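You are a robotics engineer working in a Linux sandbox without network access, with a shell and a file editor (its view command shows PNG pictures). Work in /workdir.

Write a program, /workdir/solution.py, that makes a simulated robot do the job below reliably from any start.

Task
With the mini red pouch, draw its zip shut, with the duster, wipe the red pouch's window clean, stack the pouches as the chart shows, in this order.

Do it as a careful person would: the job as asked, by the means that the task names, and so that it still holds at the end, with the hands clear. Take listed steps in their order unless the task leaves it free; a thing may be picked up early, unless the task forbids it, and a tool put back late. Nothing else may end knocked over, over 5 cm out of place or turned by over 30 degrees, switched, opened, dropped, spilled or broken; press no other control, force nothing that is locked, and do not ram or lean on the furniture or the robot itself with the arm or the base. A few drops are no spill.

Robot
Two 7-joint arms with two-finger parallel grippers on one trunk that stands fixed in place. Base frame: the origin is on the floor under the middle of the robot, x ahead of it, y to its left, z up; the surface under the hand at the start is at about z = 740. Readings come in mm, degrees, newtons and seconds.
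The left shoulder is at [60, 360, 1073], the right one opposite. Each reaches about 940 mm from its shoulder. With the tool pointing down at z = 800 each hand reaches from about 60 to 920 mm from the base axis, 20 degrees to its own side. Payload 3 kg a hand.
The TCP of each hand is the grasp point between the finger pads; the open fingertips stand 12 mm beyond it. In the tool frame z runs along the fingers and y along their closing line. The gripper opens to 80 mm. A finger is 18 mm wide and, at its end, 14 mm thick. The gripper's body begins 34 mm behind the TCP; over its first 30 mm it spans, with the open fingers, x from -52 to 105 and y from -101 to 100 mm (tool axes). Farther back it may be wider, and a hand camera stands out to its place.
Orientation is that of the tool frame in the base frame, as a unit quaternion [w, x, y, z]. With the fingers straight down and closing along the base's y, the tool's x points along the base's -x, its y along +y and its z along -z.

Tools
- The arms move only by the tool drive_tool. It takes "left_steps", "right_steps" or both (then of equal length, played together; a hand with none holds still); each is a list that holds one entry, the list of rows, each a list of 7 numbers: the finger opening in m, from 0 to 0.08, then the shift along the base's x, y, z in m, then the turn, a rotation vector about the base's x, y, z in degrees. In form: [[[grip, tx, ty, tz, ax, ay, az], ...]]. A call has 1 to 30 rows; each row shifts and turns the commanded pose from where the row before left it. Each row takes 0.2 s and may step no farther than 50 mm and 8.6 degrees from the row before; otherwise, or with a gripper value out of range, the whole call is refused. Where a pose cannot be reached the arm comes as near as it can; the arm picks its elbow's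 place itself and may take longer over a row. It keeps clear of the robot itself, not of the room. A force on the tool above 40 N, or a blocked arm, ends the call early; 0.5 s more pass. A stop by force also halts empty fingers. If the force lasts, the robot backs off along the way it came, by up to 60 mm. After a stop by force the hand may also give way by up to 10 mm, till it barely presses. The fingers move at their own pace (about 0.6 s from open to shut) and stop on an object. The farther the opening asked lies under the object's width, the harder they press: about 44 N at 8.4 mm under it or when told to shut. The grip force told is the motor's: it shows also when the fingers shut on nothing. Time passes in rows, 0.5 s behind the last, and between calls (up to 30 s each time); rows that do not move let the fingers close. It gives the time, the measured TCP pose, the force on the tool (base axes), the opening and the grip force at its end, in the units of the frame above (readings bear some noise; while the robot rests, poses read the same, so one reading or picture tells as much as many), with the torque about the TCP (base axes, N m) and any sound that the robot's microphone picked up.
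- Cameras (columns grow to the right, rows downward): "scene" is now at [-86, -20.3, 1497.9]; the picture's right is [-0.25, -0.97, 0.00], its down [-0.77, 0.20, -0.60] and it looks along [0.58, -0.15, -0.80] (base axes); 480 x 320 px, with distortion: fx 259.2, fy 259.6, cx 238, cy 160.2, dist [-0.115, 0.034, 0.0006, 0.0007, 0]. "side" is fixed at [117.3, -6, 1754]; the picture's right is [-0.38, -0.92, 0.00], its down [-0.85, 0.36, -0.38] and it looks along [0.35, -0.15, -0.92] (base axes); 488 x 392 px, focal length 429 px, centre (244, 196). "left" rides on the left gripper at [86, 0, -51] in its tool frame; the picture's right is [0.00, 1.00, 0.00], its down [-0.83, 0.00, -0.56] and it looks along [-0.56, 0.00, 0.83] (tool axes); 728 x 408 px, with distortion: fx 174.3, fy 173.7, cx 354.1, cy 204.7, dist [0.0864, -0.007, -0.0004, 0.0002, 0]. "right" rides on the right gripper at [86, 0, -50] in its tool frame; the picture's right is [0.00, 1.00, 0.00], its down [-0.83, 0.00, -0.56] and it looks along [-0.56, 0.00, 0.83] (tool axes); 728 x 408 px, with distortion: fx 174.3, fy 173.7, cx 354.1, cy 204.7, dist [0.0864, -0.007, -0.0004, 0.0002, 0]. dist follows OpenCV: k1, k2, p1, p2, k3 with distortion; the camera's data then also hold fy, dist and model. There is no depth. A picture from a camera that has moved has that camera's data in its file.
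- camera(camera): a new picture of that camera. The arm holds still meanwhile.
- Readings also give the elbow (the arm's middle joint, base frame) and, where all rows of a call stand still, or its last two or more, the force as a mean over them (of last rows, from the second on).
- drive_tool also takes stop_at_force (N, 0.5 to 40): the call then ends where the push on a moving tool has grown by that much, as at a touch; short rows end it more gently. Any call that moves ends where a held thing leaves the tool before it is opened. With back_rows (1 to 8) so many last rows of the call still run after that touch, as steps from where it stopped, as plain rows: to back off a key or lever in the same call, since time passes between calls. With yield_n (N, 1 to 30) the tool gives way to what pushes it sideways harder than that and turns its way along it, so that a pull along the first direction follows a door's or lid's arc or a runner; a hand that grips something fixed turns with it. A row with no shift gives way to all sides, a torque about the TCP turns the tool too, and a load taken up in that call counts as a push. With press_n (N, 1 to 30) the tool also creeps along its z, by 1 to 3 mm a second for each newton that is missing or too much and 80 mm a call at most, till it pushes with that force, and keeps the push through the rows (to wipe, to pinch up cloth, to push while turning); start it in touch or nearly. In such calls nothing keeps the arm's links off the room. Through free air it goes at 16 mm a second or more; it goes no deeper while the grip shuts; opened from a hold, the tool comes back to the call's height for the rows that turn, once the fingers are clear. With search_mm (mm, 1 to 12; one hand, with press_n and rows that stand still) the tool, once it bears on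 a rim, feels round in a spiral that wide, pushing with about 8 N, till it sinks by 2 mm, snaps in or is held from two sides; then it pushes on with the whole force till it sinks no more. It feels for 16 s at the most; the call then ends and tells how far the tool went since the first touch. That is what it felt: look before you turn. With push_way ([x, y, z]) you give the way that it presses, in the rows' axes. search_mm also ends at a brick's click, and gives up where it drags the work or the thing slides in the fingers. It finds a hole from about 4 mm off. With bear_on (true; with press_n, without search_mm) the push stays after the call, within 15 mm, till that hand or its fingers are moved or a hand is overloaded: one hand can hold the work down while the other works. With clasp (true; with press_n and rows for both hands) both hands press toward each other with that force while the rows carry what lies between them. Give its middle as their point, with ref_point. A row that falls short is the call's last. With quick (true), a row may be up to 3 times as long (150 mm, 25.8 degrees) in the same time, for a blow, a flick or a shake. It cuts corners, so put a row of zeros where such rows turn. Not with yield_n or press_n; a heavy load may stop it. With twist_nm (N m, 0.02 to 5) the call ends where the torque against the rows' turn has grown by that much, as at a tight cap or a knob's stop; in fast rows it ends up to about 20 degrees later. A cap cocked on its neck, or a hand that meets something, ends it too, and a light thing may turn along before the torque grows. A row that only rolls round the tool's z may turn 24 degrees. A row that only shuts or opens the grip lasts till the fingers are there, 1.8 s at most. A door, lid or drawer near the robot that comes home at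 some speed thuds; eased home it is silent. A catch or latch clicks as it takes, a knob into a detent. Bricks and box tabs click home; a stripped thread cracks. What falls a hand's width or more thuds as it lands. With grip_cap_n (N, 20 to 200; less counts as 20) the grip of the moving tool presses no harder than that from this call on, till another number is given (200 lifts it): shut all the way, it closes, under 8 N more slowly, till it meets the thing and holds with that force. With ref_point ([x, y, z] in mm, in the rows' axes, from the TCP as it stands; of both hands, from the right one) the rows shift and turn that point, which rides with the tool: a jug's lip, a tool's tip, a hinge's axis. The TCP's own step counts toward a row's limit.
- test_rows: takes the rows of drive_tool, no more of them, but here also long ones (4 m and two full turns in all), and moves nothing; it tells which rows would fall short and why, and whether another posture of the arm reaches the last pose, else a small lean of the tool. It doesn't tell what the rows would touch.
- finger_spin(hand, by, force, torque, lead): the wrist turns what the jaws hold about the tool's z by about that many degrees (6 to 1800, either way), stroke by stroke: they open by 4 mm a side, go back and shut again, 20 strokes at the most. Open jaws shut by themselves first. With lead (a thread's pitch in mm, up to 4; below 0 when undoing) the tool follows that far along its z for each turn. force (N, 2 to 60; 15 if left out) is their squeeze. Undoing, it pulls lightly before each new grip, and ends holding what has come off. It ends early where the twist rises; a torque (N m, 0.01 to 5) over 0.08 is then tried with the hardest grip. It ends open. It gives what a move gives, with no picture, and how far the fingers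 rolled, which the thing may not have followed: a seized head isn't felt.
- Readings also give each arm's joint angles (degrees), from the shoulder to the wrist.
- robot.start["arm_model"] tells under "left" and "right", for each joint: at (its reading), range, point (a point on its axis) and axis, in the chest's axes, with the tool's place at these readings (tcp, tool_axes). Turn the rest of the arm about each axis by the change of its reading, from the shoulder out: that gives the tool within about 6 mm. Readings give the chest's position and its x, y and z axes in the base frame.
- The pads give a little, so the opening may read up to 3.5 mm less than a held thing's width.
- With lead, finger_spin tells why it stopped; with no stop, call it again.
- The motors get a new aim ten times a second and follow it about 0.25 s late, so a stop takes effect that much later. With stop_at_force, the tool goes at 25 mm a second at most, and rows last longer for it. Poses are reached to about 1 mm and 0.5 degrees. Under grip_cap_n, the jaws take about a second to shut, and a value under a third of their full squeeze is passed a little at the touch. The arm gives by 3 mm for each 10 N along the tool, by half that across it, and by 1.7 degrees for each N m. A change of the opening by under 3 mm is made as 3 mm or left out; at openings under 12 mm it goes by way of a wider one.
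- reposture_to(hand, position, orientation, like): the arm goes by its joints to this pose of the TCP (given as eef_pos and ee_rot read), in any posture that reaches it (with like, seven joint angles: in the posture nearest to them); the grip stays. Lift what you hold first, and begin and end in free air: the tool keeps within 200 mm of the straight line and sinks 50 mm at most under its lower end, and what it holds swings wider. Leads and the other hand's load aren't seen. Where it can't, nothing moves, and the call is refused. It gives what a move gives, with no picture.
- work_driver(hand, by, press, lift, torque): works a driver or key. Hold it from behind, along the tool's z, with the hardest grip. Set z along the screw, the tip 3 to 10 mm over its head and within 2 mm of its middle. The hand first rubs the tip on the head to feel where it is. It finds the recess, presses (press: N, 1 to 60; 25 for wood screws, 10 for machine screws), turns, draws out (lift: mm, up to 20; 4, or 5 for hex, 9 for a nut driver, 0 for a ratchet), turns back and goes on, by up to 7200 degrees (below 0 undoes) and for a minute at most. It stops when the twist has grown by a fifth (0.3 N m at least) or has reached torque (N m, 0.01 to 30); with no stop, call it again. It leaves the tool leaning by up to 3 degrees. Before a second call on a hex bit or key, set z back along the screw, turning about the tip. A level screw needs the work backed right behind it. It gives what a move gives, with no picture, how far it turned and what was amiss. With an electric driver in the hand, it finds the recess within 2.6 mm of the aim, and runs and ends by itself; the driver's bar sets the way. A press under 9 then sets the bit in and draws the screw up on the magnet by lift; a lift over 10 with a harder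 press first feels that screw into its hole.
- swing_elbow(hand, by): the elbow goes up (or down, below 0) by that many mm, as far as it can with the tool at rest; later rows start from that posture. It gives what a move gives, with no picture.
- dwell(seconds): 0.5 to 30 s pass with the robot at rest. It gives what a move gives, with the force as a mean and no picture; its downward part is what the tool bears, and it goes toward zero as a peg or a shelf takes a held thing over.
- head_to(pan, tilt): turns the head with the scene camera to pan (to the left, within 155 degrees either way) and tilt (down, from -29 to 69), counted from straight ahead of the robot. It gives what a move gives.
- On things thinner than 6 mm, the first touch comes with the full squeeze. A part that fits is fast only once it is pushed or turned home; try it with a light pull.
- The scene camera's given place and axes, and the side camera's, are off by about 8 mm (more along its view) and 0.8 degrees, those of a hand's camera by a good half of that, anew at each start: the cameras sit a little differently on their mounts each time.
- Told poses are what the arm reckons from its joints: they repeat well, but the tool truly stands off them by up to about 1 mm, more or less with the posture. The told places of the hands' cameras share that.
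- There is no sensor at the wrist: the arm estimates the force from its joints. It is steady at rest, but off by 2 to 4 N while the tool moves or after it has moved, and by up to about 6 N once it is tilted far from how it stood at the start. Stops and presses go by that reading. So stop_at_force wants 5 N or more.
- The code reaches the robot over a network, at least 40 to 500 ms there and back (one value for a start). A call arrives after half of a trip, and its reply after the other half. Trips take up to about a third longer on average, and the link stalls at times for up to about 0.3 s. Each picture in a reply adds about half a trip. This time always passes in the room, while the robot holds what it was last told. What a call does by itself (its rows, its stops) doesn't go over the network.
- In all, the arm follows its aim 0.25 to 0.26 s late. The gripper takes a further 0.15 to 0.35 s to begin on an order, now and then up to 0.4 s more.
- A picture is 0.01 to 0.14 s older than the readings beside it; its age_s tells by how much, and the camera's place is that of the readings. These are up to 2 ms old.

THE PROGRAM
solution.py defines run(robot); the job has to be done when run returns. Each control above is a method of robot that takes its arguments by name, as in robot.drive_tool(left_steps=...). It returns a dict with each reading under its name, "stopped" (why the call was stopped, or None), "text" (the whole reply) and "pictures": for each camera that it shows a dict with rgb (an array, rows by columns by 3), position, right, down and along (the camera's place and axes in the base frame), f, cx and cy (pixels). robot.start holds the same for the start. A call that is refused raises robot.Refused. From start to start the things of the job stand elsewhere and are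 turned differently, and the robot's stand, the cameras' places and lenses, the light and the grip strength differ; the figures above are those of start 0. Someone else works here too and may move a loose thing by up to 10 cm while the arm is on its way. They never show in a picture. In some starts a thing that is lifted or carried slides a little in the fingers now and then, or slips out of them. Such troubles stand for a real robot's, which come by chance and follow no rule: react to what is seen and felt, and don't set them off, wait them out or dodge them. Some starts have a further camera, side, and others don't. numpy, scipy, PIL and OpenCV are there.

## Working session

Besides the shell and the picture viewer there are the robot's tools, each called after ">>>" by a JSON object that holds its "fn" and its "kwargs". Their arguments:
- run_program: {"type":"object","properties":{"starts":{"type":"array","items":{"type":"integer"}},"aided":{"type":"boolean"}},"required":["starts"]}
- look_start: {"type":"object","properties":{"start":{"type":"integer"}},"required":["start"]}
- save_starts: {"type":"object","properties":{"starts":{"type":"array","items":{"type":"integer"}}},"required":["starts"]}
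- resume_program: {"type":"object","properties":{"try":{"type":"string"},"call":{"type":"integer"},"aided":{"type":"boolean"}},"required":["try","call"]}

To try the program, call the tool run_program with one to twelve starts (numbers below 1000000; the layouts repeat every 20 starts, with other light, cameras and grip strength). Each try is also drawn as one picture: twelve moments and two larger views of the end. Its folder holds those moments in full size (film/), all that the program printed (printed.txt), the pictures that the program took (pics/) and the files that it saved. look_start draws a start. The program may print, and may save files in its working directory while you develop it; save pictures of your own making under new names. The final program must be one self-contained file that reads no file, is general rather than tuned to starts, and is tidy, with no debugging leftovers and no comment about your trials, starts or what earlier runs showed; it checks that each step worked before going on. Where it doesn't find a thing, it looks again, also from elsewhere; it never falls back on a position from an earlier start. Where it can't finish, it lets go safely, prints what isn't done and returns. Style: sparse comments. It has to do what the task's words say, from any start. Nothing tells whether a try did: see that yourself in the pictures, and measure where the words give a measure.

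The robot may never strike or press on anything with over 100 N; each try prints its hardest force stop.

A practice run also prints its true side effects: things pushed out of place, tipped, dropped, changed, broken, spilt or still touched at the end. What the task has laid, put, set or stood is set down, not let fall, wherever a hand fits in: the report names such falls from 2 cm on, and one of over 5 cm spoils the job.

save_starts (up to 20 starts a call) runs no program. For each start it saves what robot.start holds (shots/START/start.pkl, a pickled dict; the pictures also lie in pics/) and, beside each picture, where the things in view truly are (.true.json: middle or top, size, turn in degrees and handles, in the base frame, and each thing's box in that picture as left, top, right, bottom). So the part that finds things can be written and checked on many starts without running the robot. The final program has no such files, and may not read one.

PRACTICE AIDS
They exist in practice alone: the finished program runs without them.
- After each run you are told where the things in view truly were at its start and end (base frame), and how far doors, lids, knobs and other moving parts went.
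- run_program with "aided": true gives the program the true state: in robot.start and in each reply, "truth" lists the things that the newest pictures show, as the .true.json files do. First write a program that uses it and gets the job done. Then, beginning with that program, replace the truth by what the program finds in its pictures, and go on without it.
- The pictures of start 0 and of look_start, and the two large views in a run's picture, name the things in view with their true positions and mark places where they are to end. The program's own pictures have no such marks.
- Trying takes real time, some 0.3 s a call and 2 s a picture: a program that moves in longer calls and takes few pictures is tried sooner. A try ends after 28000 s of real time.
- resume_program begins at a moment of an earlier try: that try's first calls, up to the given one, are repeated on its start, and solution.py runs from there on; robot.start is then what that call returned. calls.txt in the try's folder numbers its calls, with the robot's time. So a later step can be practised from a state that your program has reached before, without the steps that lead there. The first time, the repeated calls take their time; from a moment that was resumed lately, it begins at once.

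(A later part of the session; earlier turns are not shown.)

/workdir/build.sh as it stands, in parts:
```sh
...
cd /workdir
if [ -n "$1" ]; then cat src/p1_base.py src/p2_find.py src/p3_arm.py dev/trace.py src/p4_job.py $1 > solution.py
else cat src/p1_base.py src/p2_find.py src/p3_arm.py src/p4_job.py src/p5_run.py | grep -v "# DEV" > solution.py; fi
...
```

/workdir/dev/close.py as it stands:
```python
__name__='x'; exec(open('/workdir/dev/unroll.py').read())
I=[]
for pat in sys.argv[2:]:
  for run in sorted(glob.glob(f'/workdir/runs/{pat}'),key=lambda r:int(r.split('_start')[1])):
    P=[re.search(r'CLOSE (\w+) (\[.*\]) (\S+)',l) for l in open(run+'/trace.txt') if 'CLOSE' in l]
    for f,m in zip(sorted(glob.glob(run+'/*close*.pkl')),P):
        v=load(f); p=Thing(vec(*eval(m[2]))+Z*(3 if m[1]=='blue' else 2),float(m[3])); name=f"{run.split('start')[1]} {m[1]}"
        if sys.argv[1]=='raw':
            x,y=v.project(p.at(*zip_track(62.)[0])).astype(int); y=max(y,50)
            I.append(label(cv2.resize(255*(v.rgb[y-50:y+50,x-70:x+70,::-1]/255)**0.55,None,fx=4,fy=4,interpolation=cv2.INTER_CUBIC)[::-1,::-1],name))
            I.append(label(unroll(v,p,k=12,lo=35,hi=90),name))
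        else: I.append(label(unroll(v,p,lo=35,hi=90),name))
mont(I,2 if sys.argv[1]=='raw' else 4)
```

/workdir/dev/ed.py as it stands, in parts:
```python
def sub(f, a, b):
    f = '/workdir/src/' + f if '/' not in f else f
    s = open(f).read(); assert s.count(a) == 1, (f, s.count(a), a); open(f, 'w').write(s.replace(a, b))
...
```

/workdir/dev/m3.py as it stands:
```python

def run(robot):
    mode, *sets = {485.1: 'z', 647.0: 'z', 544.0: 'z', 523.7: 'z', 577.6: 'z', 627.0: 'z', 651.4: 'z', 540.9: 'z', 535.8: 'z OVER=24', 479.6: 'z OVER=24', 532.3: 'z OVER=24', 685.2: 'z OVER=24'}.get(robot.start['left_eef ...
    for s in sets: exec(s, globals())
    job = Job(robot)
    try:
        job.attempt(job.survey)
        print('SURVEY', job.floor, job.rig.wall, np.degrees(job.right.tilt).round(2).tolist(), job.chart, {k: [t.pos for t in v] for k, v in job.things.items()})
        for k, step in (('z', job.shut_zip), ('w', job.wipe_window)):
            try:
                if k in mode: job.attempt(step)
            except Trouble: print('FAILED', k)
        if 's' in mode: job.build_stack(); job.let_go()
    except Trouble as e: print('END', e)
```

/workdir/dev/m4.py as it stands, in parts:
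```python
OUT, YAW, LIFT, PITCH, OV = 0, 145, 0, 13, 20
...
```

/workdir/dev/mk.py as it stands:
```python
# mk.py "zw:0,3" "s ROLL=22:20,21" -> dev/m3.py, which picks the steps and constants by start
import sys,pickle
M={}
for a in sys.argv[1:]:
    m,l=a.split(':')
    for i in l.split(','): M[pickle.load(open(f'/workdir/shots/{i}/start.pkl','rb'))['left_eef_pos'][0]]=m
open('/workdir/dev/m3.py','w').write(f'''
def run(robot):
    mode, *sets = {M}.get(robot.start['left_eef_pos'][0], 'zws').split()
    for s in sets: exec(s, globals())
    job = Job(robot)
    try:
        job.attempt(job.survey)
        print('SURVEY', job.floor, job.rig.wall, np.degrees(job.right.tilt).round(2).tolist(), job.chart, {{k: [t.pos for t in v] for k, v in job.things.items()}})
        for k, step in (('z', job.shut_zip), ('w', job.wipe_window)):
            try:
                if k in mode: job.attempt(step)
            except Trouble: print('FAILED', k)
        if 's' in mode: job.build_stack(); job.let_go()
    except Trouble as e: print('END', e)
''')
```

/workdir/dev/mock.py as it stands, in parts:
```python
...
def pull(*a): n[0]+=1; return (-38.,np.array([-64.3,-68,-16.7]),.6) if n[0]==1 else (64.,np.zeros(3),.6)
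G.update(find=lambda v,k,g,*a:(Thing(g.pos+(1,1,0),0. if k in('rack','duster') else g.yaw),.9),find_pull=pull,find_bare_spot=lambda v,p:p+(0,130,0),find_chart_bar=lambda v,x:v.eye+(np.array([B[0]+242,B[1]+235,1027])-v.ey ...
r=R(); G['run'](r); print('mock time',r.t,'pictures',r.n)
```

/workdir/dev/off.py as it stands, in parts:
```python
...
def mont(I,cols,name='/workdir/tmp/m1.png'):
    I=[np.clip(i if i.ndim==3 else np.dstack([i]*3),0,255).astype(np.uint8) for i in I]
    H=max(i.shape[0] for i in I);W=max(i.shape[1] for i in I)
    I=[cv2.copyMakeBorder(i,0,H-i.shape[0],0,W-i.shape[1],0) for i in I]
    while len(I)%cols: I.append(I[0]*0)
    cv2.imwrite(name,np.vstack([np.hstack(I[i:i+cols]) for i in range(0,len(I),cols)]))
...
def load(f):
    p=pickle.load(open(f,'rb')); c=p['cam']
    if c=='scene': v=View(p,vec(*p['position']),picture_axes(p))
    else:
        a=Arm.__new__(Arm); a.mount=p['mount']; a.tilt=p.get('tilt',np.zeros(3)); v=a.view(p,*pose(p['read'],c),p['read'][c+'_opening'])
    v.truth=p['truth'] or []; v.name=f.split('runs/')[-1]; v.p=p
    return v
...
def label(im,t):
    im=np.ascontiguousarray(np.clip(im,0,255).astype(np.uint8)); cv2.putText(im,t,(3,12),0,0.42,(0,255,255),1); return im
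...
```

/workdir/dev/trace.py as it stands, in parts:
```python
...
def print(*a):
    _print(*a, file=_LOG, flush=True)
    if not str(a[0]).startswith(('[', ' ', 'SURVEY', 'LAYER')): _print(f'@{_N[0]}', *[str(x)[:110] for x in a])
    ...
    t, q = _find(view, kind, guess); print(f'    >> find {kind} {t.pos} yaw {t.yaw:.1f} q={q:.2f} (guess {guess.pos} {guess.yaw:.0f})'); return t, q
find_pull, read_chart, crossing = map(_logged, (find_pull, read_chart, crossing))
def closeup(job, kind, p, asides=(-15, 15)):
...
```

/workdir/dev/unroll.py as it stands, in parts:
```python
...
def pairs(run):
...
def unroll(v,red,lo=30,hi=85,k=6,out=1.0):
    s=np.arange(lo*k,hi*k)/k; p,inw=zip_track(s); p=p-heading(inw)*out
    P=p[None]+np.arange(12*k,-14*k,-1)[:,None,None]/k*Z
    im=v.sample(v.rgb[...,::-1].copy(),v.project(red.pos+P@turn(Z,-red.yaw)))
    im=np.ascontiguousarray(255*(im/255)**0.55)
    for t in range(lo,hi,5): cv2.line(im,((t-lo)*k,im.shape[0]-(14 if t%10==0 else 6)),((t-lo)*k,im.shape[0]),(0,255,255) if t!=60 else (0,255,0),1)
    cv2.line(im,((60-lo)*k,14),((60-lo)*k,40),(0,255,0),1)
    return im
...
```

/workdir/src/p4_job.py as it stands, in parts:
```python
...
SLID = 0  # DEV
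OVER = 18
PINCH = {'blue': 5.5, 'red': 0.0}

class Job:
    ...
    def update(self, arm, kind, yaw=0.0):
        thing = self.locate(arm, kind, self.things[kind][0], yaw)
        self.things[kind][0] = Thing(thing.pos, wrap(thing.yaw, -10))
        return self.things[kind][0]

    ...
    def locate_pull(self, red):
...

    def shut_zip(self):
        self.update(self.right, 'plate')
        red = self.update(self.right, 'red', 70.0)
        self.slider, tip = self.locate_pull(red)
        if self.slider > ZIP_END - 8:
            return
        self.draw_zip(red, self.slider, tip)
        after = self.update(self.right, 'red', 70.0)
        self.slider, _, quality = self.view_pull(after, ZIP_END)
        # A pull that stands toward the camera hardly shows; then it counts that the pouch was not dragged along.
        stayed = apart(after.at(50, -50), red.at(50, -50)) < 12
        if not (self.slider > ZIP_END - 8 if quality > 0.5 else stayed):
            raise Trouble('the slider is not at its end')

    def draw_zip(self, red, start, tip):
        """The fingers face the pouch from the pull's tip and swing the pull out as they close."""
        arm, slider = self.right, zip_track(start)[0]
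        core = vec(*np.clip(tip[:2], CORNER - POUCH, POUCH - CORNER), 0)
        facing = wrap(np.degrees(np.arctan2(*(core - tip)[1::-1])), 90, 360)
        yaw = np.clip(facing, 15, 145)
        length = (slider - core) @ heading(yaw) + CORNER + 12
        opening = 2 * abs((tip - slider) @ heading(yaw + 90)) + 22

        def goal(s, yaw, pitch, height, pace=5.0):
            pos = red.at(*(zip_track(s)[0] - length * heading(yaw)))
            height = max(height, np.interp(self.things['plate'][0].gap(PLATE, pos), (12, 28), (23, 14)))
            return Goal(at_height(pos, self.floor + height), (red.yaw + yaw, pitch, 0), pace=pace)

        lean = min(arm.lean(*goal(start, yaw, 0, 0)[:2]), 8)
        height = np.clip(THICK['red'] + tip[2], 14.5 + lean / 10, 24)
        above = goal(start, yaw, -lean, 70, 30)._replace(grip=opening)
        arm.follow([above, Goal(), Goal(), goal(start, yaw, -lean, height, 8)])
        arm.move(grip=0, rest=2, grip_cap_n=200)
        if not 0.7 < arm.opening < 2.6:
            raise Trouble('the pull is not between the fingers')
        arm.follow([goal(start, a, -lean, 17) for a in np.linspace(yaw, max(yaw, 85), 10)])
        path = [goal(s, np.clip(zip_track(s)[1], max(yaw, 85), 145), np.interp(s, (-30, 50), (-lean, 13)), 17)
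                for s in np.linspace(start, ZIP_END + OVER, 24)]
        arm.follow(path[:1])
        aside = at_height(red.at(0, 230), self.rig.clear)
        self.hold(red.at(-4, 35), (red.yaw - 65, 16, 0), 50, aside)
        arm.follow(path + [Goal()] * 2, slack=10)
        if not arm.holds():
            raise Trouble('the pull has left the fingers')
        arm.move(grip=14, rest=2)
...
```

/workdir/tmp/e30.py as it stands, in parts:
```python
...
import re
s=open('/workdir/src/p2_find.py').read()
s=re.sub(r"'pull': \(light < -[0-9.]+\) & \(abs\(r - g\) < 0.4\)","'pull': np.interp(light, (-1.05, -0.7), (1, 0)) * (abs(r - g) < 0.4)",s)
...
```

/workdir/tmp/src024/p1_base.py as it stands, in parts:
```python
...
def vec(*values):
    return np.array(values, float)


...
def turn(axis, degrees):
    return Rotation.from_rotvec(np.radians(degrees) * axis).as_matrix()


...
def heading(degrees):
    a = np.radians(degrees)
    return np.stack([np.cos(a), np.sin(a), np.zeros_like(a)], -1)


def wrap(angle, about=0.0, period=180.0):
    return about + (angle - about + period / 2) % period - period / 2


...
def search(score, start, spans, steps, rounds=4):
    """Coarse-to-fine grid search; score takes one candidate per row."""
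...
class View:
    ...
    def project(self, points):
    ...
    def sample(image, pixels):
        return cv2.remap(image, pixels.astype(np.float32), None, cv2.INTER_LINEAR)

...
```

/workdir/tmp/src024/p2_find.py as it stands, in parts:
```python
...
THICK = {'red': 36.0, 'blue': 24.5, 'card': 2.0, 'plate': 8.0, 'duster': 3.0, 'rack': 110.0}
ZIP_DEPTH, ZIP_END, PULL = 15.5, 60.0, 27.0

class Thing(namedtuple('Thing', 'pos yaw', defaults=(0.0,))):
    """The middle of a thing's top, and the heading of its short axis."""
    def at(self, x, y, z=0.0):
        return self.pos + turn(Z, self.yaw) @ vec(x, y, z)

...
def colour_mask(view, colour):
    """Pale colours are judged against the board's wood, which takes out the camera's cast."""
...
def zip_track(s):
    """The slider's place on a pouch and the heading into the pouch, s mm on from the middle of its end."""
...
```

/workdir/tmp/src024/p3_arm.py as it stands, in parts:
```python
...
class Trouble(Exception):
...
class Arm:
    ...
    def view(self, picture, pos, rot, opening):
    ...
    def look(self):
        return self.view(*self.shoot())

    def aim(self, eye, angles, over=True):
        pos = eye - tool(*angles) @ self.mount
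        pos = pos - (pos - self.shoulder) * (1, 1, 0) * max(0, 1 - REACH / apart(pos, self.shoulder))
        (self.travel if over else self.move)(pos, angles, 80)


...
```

```bash
cd /workdir; L=$(ls runs | tail -3); for R in $L; do echo $R; grep -vE "T (packing|mini blue|white|duster|pouch)|pic " runs/$R/trace.txt | sed -E 's/ q=\[.*\]//' | cut -c1-150 | head -9; done; python dev/close.py un $L
```

```text
029_start49
[1] t=73.6 r=37 main r [ 641.4 -107.9  765.4] a=[144  13   0] e=0.9 F=[-0.3  0.  -0.2] o=1.4 g=35.9
        T mini red pouch [573, -43, 763]   789.0 [[526, 24], [530, -112], [641, -107], [615, 29]]
[2] t=75.5 r=46 main r [646.2 -99.2 765.1] a=[144  13   0] e=1.2 F=[-2.4 -2.6  1.6] o=1.4 g=36.4
[3] t=77.1 r=54 main r [651.1 -88.9 765.1] a=[144  13   0] e=0.9 F=[ 1.3 -2.7  1.3] o=1.4 g=35.7
        T mini red pouch [576, -39, 763]   792.0 [[523, 24], [539, -110], [650, -88], [612, 35]]
[6] t=80.4 r=68 main r [650.7 -88.9 765.2] a=[144  13   0] e=0.8 F=[ 0.4 -0.5 -0.3] o=14.3 g=0.1
[7] t=81.8 r=75 main r [663.  -97.3 777.1] a=[144  13   0] e=0.8 F=[-1.3 -0.8  0.8] o=14.3 g=0.2
[8] t=83.7 r=83 main.rise l [566.3  -5.5 816.9] a=[-65  16   0] e=11.8 F=[ 1.1 -2.  -0.4] o=50.0 g=0.0
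        T mini red pouch [571, -41, 767]   786.0 [[520, 27], [531, -113], [642, -91], [610, 34]]
030_start49
[1] t=73.4 r=34 main r [ 635.7 -109.7  771.5] a=[144  13   0] e=1.2 F=[-2.1 -2.7 -0.2] o=1.4 g=35.9
        T mini red pouch [573, -43, 764]   791.0 [[526, 24], [530, -111], [635, -109], [615, 29]]
[2] t=75.1 r=43 main r [637.  -99.7 771.3] a=[144  13   0] e=1.4 F=[ 3.2 -6.8  1. ] o=1.4 g=36.4
[3] t=76.7 r=50 main r [638.6 -91.  771.4] a=[144  13   0] e=3.1 F=[ 3.8 -7.9 -0.4] o=1.4 g=35.7
        T mini red pouch [573, -38, 766]   795.0 [[523, 25], [533, -109], [638, -91], [612, 35]]
[6] t=80.2 r=67 main r [639.9 -91.2 771.4] a=[144  13   0] e=4.1 F=[ 3.7 -2.5  0.9] o=14.3 g=0.1
        T mini red pouch [572, -40, 766]   796.0 [[523, 25], [530, -109], [646, -96], [612, 34]]
[7] t=81.7 r=75 main r [649.  -96.9 782.7] a=[144  13   0] e=1.2 F=[-0.4 -1.6  0.8] o=14.3 g=0.0
        T mini red pouch [573, -40, 763]   789.0 [[523, 25], [533, -111], [646, -98], [612, 34]]
031_start49
[1] t=73.4 r=34 main r [ 635.7 -109.3  765.4] a=[144  13   0] e=0.9 F=[-1.3 -3.1  0.3] o=1.4 g=35.9
        T mini red pouch [573, -43, 763]   788.0 [[526, 24], [530, -112], [635, -109], [615, 29]]
[2] t=75.1 r=42 main r [ 637.5 -100.   765.1] a=[144  13   0] e=1.9 F=[ 1.1 -6.3  1.2] o=1.4 g=36.4
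[3] t=76.7 r=49 main r [638.5 -92.6 765.5] a=[144  13   0] e=2.7 F=[ 3.7 -5.2 -0.1] o=1.4 g=35.7
        T mini red pouch [573, -39, 764]   791.0 [[523, 25], [532, -110], [638, -92], [613, 34]]
[6] t=80.2 r=66 main r [639.3 -92.9 766.3] a=[144  13   0] e=3.5 F=[ 2.9 -1.6 -1. ] o=14.3 g=0.0
[7] t=81.8 r=75 main r [649.3 -99.6 777.5] a=[144  13   0] e=0.9 F=[0.6 0.3 0.2] o=14.3 g=0.1
[8] t=83.7 r=82 main.rise l [566.2  -5.1 817.3] a=[-65  16   0] e=11.5 F=[ 0.8 -1.8 -0.4] o=50.0 g=0.0
        T mini red pouch [573, -40, 768]   787.0 [[522, 28], [533, -113], [631, -97], [612, 35]]
```

View /workdir/tmp/m1.png

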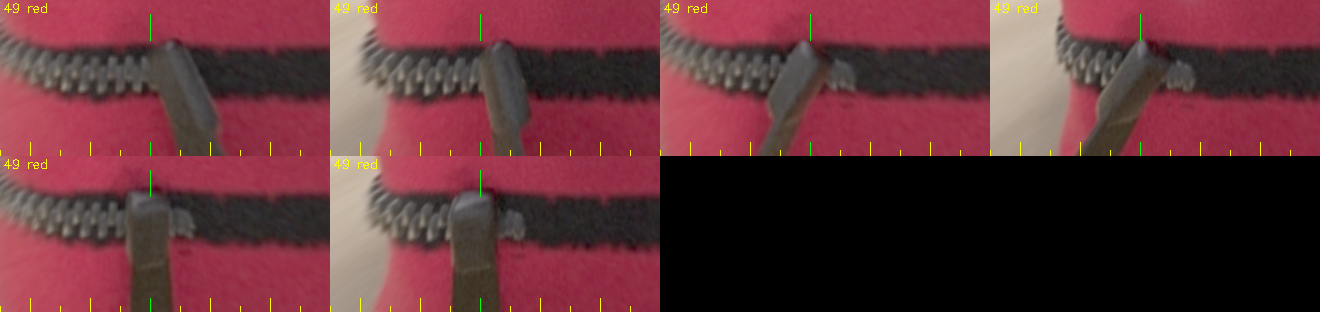

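```bash
cd /workdir && sed -n '/^\[62\]/,/^\[66\]/p' runs/026_start43/trace.txt | sed -E 's/ q=\[.*\]//' | cut -c1-170; cat dev/ed.py; python - <<'E'
def rep(p,a,b):
    s=open(p).read(); assert s.count(a)==1,(a,s.count(a)); open(p,'w').write(s.replace(a,b))
p='src/p2_find.py'
rep(p,"ZIP_DEPTH, ZIP_END, PULL = 15.5, 60.0, 27.0","ZIP_DEPTH, ZIP_END, PULL = 15.5, 64.0, 27.0")
open(p,'a').write('''

def find_slider(view, pouch):
    """How far along its track the slider is, from a close view of the pull hanging before the red wall."""
    red, drops = cv2.GaussianBlur(colour_mask(view, 'red'), (0, 0), 2), np.arange(5.0, 14, 1.5)

    def score(poses):
        s, slope = poses.T[..., None]
        total = 0
        for aside, weight in ((-6.5, 1), (-4.5, 1), (-1.5, -2), (1.5, -2), (4.5, 1), (6.5, 1)):
            points = zip_track(s + slope * (drops + 1) + aside * np.hypot(1, slope))[0] - drops[:, None] * Z
            total = total + weight * view.sample(red, view.project(pouch.pos + points @ turn(Z, -pouch.yaw)))
        return total.mean(axis=1) / 4

    (s, _), quality = search(score, (ZIP_END - 10, 0), (18, 1.4), (1, 0.2), 3)
    return s, quality
''')
p='src/p4_job.py'
rep(p,"OVER = 18\n","OVER, OUT = 18, 15\n")
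s=open(p).read()
a=s.index("    def shut_zip(self):"); b=s.index("    def draw_zip(")
s=s[:a]+'''    def shut_zip(self):
        self.update(self.right, 'plate')
        red = self.update(self.right, 'red', 70.0)
        self.slider, tip = self.locate_pull(red)
        if self.slider > ZIP_END - 20 and self.zip_is_shut(red):
            return
        self.draw_zip(red, self.slider, tip)
        self.slider = ZIP_END - 5
        if not self.zip_is_shut(self.update(self.right, 'red', 70.0)):
            raise Trouble('the slider is not at its end')

    def zip_is_shut(self, red):
        arm, (end, inward), places = self.right, zip_track(ZIP_END), []
        for aside in (-20, 5):
            eye = red.at(*(end - 50 * heading(inward + aside) + Z * 44))
            arm.aim(eye, (red.yaw + 150, 28, 0), over=not places)
            places.append(find_slider(arm.look(), red))
        s, quality = np.mean(places, axis=0)
        return quality > 0.4 and s > ZIP_END - 3.5

'''+s[b:]
open(p,'w').write(s)
rep(p,"pos = red.at(*(zip_track(s)[0] - length * heading(yaw)))","pos = red.at(*(zip_track(s)[0] - length * heading(yaw) + X * OUT / 50 * max(s - max(start, 32), 0)))")
rep(p,"(12, 28), (23, 14)))","(21, 33), (24, 14)))")
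rep('dev/trace.py',"find_pull, read_chart, crossing = map(_logged, (find_pull, read_chart, crossing))","find_pull, find_slider, read_chart, crossing = map(_logged, (find_pull, find_slider, read_chart, crossing))")
E
python - <<'E'
__name__='x'; exec(open('/workdir/dev/unroll.py').read())
for run in sorted(glob.glob('/workdir/runs/02[89]*')+glob.glob('/workdir/runs/03[01]*')):
    P=[re.search(r'CLOSE (\w+) (\[.*\]) (\S+)',l) for l in open(run+'/trace.txt') if 'CLOSE' in l]
    for f,m in zip(sorted(glob.glob(run+'/*close*.pkl')),P):
        if m[1]=='red': print(run[-11:],find_slider(load(f),Thing(vec(*eval(m[2])),float(m[3]))))
for run in sorted(glob.glob('/workdir/runs/026*')):
    for red,F,s in pairs(run):
        if s>30: print(run[-11:],s,np.round([find_slider(load(f),red) for f in F],2).ravel())
E
```

```text
[62] pic right shut_zip.locate_pull.view_pull
    >> find_pull ((49.5), ([ 63.7, -53.7, -31.7]), 0.572456856815344)
[63] t=104.7 r=268 shut_zip.draw_zip r [ 487.3 -257.8  769.5] a=[150   0   0] e=0.6 F=[0.8 0.6 1.6] o=63.6 g=0.0
[64] t=106.5 r=273 shut_zip.draw_zip r [ 487.2 -257.8  769.5] a=[150   0   0] e=0.6 F=[1.  0.5 1.6] o=0.0 g=29.7
        T mini red pouch [419, -190, 767]   786.0 [[371, -119], [375, -260], [482, -255], [462, -117]]
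shut_zip: the pull is not between the fingers
[65] t=108.0 r=276 let_go r [ 487.2 -257.8  769.5] a=[150   0   0] e=0.0 F=[0.9 0.6 1.6] o=28.1 g=0.0
[66] t=109.2 r=277 let_go.rise r [ 487.  -257.9  814.5] a=[150   0   0] e=0.5 F=[-0.2  0.7 -0.6] o=28.1 g=0.1
def sub(f, a, b):
    f = '/workdir/src/' + f if '/' not in f else f
    s = open(f).read(); assert s.count(a) == 1, (f, s.count(a), a); open(f, 'w').write(s.replace(a, b))
def block(f, a, z, b):
    f = '/workdir/src/' + f if '/' not in f else f
    s = open(f).read(); assert s.count(a) == 1, (f, s.count(a), a); i = s.index(a); j = s.index(z, i + 1) if z else len(s); open(f, 'w').write(s[:i] + b + s[j:])
028_start53 (np.float64(59.75), 0.9574337601661682)
028_start53 (np.float64(58.75), 0.9794369339942932)
029_start49 (np.float64(65.0), 0.9306313395500183)
029_start49 (np.float64(64.25), 0.9299508929252625)
030_start49 (np.float64(57.5), 0.7664865851402283)
030_start49 (np.float64(58.75), 0.981357753276825)
031_start49 (np.float64(60.25), 0.9631979465484619)
031_start49 (np.float64(58.25), 0.9260973930358887)
026_start13 56.0 [59.25  0.58 48.    0.64]
/026_start4 55.0 [58.5   0.74 48.    0.53]
026_start42 62.0 [61.    0.66 63.5   0.78]
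026_start43 50.0 [52.25  0.72 62.5   0.46]
026_start43 49.5 [52.5   0.61 45.5   0.6 ]
026_start43 55.0 [52.    0.54 54.5   0.73]
026_start44 52.5 [59.75  0.66 60.    0.66]
026_start47 60.5 [62.25  0.54 59.    0.73]
026_start48 64.5 [63.    0.67 61.75  0.76]
026_start49 58.5 [58.    0.7  61.25  0.67]
026_start51 53.5 [59.5   0.63 60.5   0.75]
026_start53 57.5 [60.5   0.67 59.75  0.76]
/026_start7 62.5 [62.5   0.63 59.    0.73]
/026_start9 54.5 [59.5   0.52 57.25  0.68]
```

```bash
cd /workdir && python - <<'E'
exec(open('dev/ed.py').read())
f='p4_job.py'
sub(f,"        yaw = np.clip(facing, 15, 145)\n","        yaw, first = np.clip(facing, 15, 175), np.clip(facing, 85, 145)\n")
sub(f,"np.linspace(yaw, max(yaw, 85), 10)","np.linspace(yaw, first, 10)")
sub(f,"np.clip(zip_track(s)[1], max(yaw, 85), 145)","np.clip(zip_track(s)[1], first, 145)")
E
cat > dev/shut.py <<'E'
__name__='x'; exec(open('/workdir/dev/unroll.py').read())
I=[]
for pat in sys.argv[1:]:
  for run in sorted(glob.glob(f'/workdir/runs/{pat}'),key=lambda r:int(r.split('_start')[1])):
    out=[]
    for l in open(run+'/trace.txt'):
        m=re.search(r'find red \[(.*?)\] yaw (\S+)',l)
        if m: red=Thing(vec(*map(float,m[1].split()))+2*Z,wrap(float(m[2]),-10))
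        if 'FLIP' in l: red=Thing(red.pos,red.yaw+180)
        m=re.match(r'\[(\d+)\] pic \w+ .*zip_is_shut',l)
        if m: f=glob.glob(f'{run}/{int(m[1]):03d}_*.pkl')[0]
        m=re.search(r'find_slider \(\((.*?)\), (....)',l)
        if m: I.append(label(unroll(load(f),red,lo=35,hi=90),f"{run.split('start')[1]} s={m[1]} q={m[2]}")); out.append(m[1])
        m=re.search(r'draw_zip r (\[.*?\]) a=\[\d+ +13 .*(F=.*?\] o=\S+)',l)
        if m and float(m[2].split('o=')[1])<5: end=m[1]+m[2]
    print(run.split('/')[-1],out,end if 'end' in dir() else '',red.pos[:2],red.yaw)
mont(I,4)
E
python dev/mk.py "z:42,43,44,47,48,49,51,53,4,60,1,12" && ./build.sh dev/m3.py && for s in 4 60 47; do python dev/mock.py $s | grep -E 'mock time|Error|line |END|FAILED|!!' | head -5; done
```

```text
Traceback (most recent call last):
  File "/workdir/dev/mock.py", line 50, in <module>
    r=R(); G['run'](r); print('mock time',r.t,'pictures',r.n)
           ~~~~~~~~^^^
  File "solution.py", line 1174, in run
    if k in mode: job.attempt(step)
                  ~~~~~~~~~~~^^^^^^
  File "solution.py", line 672, in attempt
    return step(*arguments)
  File "solution.py", line 840, in shut_zip
    self.draw_zip(red, self.slider, tip)
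    ~~~~~~~~~~~~~^^^^^^^^^^^^^^^^^^^^^^^
  File "solution.py", line 871, in draw_zip
    arm.follow([above, Goal(), Goal(), goal(start, yaw, -lean, height, 8)])
    ~~~~~~~~~~^^^^^^^^^^^^^^^^^^^^^^^^^^^^^^^^^^^^^^^^^^^^^^^^^^^^^^^^^^^^^
  File "solution.py", line 479, in follow
    return self.rig.drive({self: goals}, **options)
           ~~~~~~~~~~~~~~^^^^^^^^^^^^^^^^^^^^^^^^^^
  File "solution.py", line 590, in drive
    stopped = self.call('drive_tool', **steps, **options)['stopped']
              ~~~~~~~~~^^^^^^^^^^^^^^^^^^^^^^^^^^^^^^^^^^
  File "solution.py", line 612, in _traced
    o = _call(self, name, **a); _N[0] += 1
  File "solution.py", line 563, in call
    reply = getattr(self.robot, name)(**arguments)
  File "/workdir/dev/mock.py", line 36, in drive_tool
    r=np.array(a[h+'_steps'][0][i]); assert np.linalg.norm(r[1:4])<=.05 and np.linalg.norm(r[4:])<=8.6 and 0<=r[0]<=.08
                                            ^^^^^^^^^^^^^^^^^^^^^^^^^^^^^^^^^^^^^^^^^^^^^^^^^^^^^^^^^^^^^^^^^^^^^^^^^^^
AssertionError
Traceback (most recent call last):
  File "/workdir/dev/mock.py", line 50, in <module>
    r=R(); G['run'](r); print('mock time',r.t,'pictures',r.n)
           ~~~~~~~~^^^
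  File "solution.py", line 1174, in run
    if k in mode: job.attempt(step)
                  ~~~~~~~~~~~^^^^^^
  File "solution.py", line 672, in attempt
    return step(*arguments)
  File "solution.py", line 840, in shut_zip
    self.draw_zip(red, self.slider, tip)
    ~~~~~~~~~~~~~^^^^^^^^^^^^^^^^^^^^^^^
  File "solution.py", line 871, in draw_zip
    arm.follow([above, Goal(), Goal(), goal(start, yaw, -lean, height, 8)])
    ~~~~~~~~~~^^^^^^^^^^^^^^^^^^^^^^^^^^^^^^^^^^^^^^^^^^^^^^^^^^^^^^^^^^^^^
  File "solution.py", line 479, in follow
    return self.rig.drive({self: goals}, **options)
           ~~~~~~~~~~~~~~^^^^^^^^^^^^^^^^^^^^^^^^^^
  File "solution.py", line 590, in drive
    stopped = self.call('drive_tool', **steps, **options)['stopped']
              ~~~~~~~~~^^^^^^^^^^^^^^^^^^^^^^^^^^^^^^^^^^
  File "solution.py", line 612, in _traced
    o = _call(self, name, **a); _N[0] += 1
  File "solution.py", line 563, in call
    reply = getattr(self.robot, name)(**arguments)
  File "/workdir/dev/mock.py", line 36, in drive_tool
    r=np.array(a[h+'_steps'][0][i]); assert np.linalg.norm(r[1:4])<=.05 and np.linalg.norm(r[4:])<=8.6 and 0<=r[0]<=.08
                                            ^^^^^^^^^^^^^^^^^^^^^^^^^^^^^^^^^^^^^^^^^^^^^^^^^^^^^^^^^^^^^^^^^^^^^^^^^^^
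AssertionError
Traceback (most recent call last):
  File "/workdir/dev/mock.py", line 50, in <module>
    r=R(); G['run'](r); print('mock time',r.t,'pictures',r.n)
           ~~~~~~~~^^^
  File "solution.py", line 1174, in run
    if k in mode: job.attempt(step)
                  ~~~~~~~~~~~^^^^^^
  File "solution.py", line 672, in attempt
    return step(*arguments)
  File "solution.py", line 840, in shut_zip
    self.draw_zip(red, self.slider, tip)
    ~~~~~~~~~~~~~^^^^^^^^^^^^^^^^^^^^^^^
  File "solution.py", line 871, in draw_zip
    arm.follow([above, Goal(), Goal(), goal(start, yaw, -lean, height, 8)])
    ~~~~~~~~~~^^^^^^^^^^^^^^^^^^^^^^^^^^^^^^^^^^^^^^^^^^^^^^^^^^^^^^^^^^^^^
  File "solution.py", line 479, in follow
    return self.rig.drive({self: goals}, **options)
           ~~~~~~~~~~~~~~^^^^^^^^^^^^^^^^^^^^^^^^^^
  File "solution.py", line 590, in drive
    stopped = self.call('drive_tool', **steps, **options)['stopped']
              ~~~~~~~~~^^^^^^^^^^^^^^^^^^^^^^^^^^^^^^^^^^
  File "solution.py", line 612, in _traced
    o = _call(self, name, **a); _N[0] += 1
  File "solution.py", line 563, in call
    reply = getattr(self.robot, name)(**arguments)
  File "/workdir/dev/mock.py", line 36, in drive_tool
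    r=np.array(a[h+'_steps'][0][i]); assert np.linalg.norm(r[1:4])<=.05 and np.linalg.norm(r[4:])<=8.6 and 0<=r[0]<=.08
                                            ^^^^^^^^^^^^^^^^^^^^^^^^^^^^^^^^^^^^^^^^^^^^^^^^^^^^^^^^^^^^^^^^^^^^^^^^^^^
AssertionError
```

```bash
cd /workdir && sed -i 's/find_pull=pull,/find_pull=pull,find_slider=lambda *a:(64.,.9),/' dev/mock.py && for s in 4 60 47; do python dev/mock.py $s 2>&1 | grep -E 'mock time|Error|line |END|FAILED|!!' | tail -3; done
```

```text
mock time 86.30000000000041 pictures 13
mock time 86.9000000000004 pictures 13
mock time 86.9000000000004 pictures 13
```

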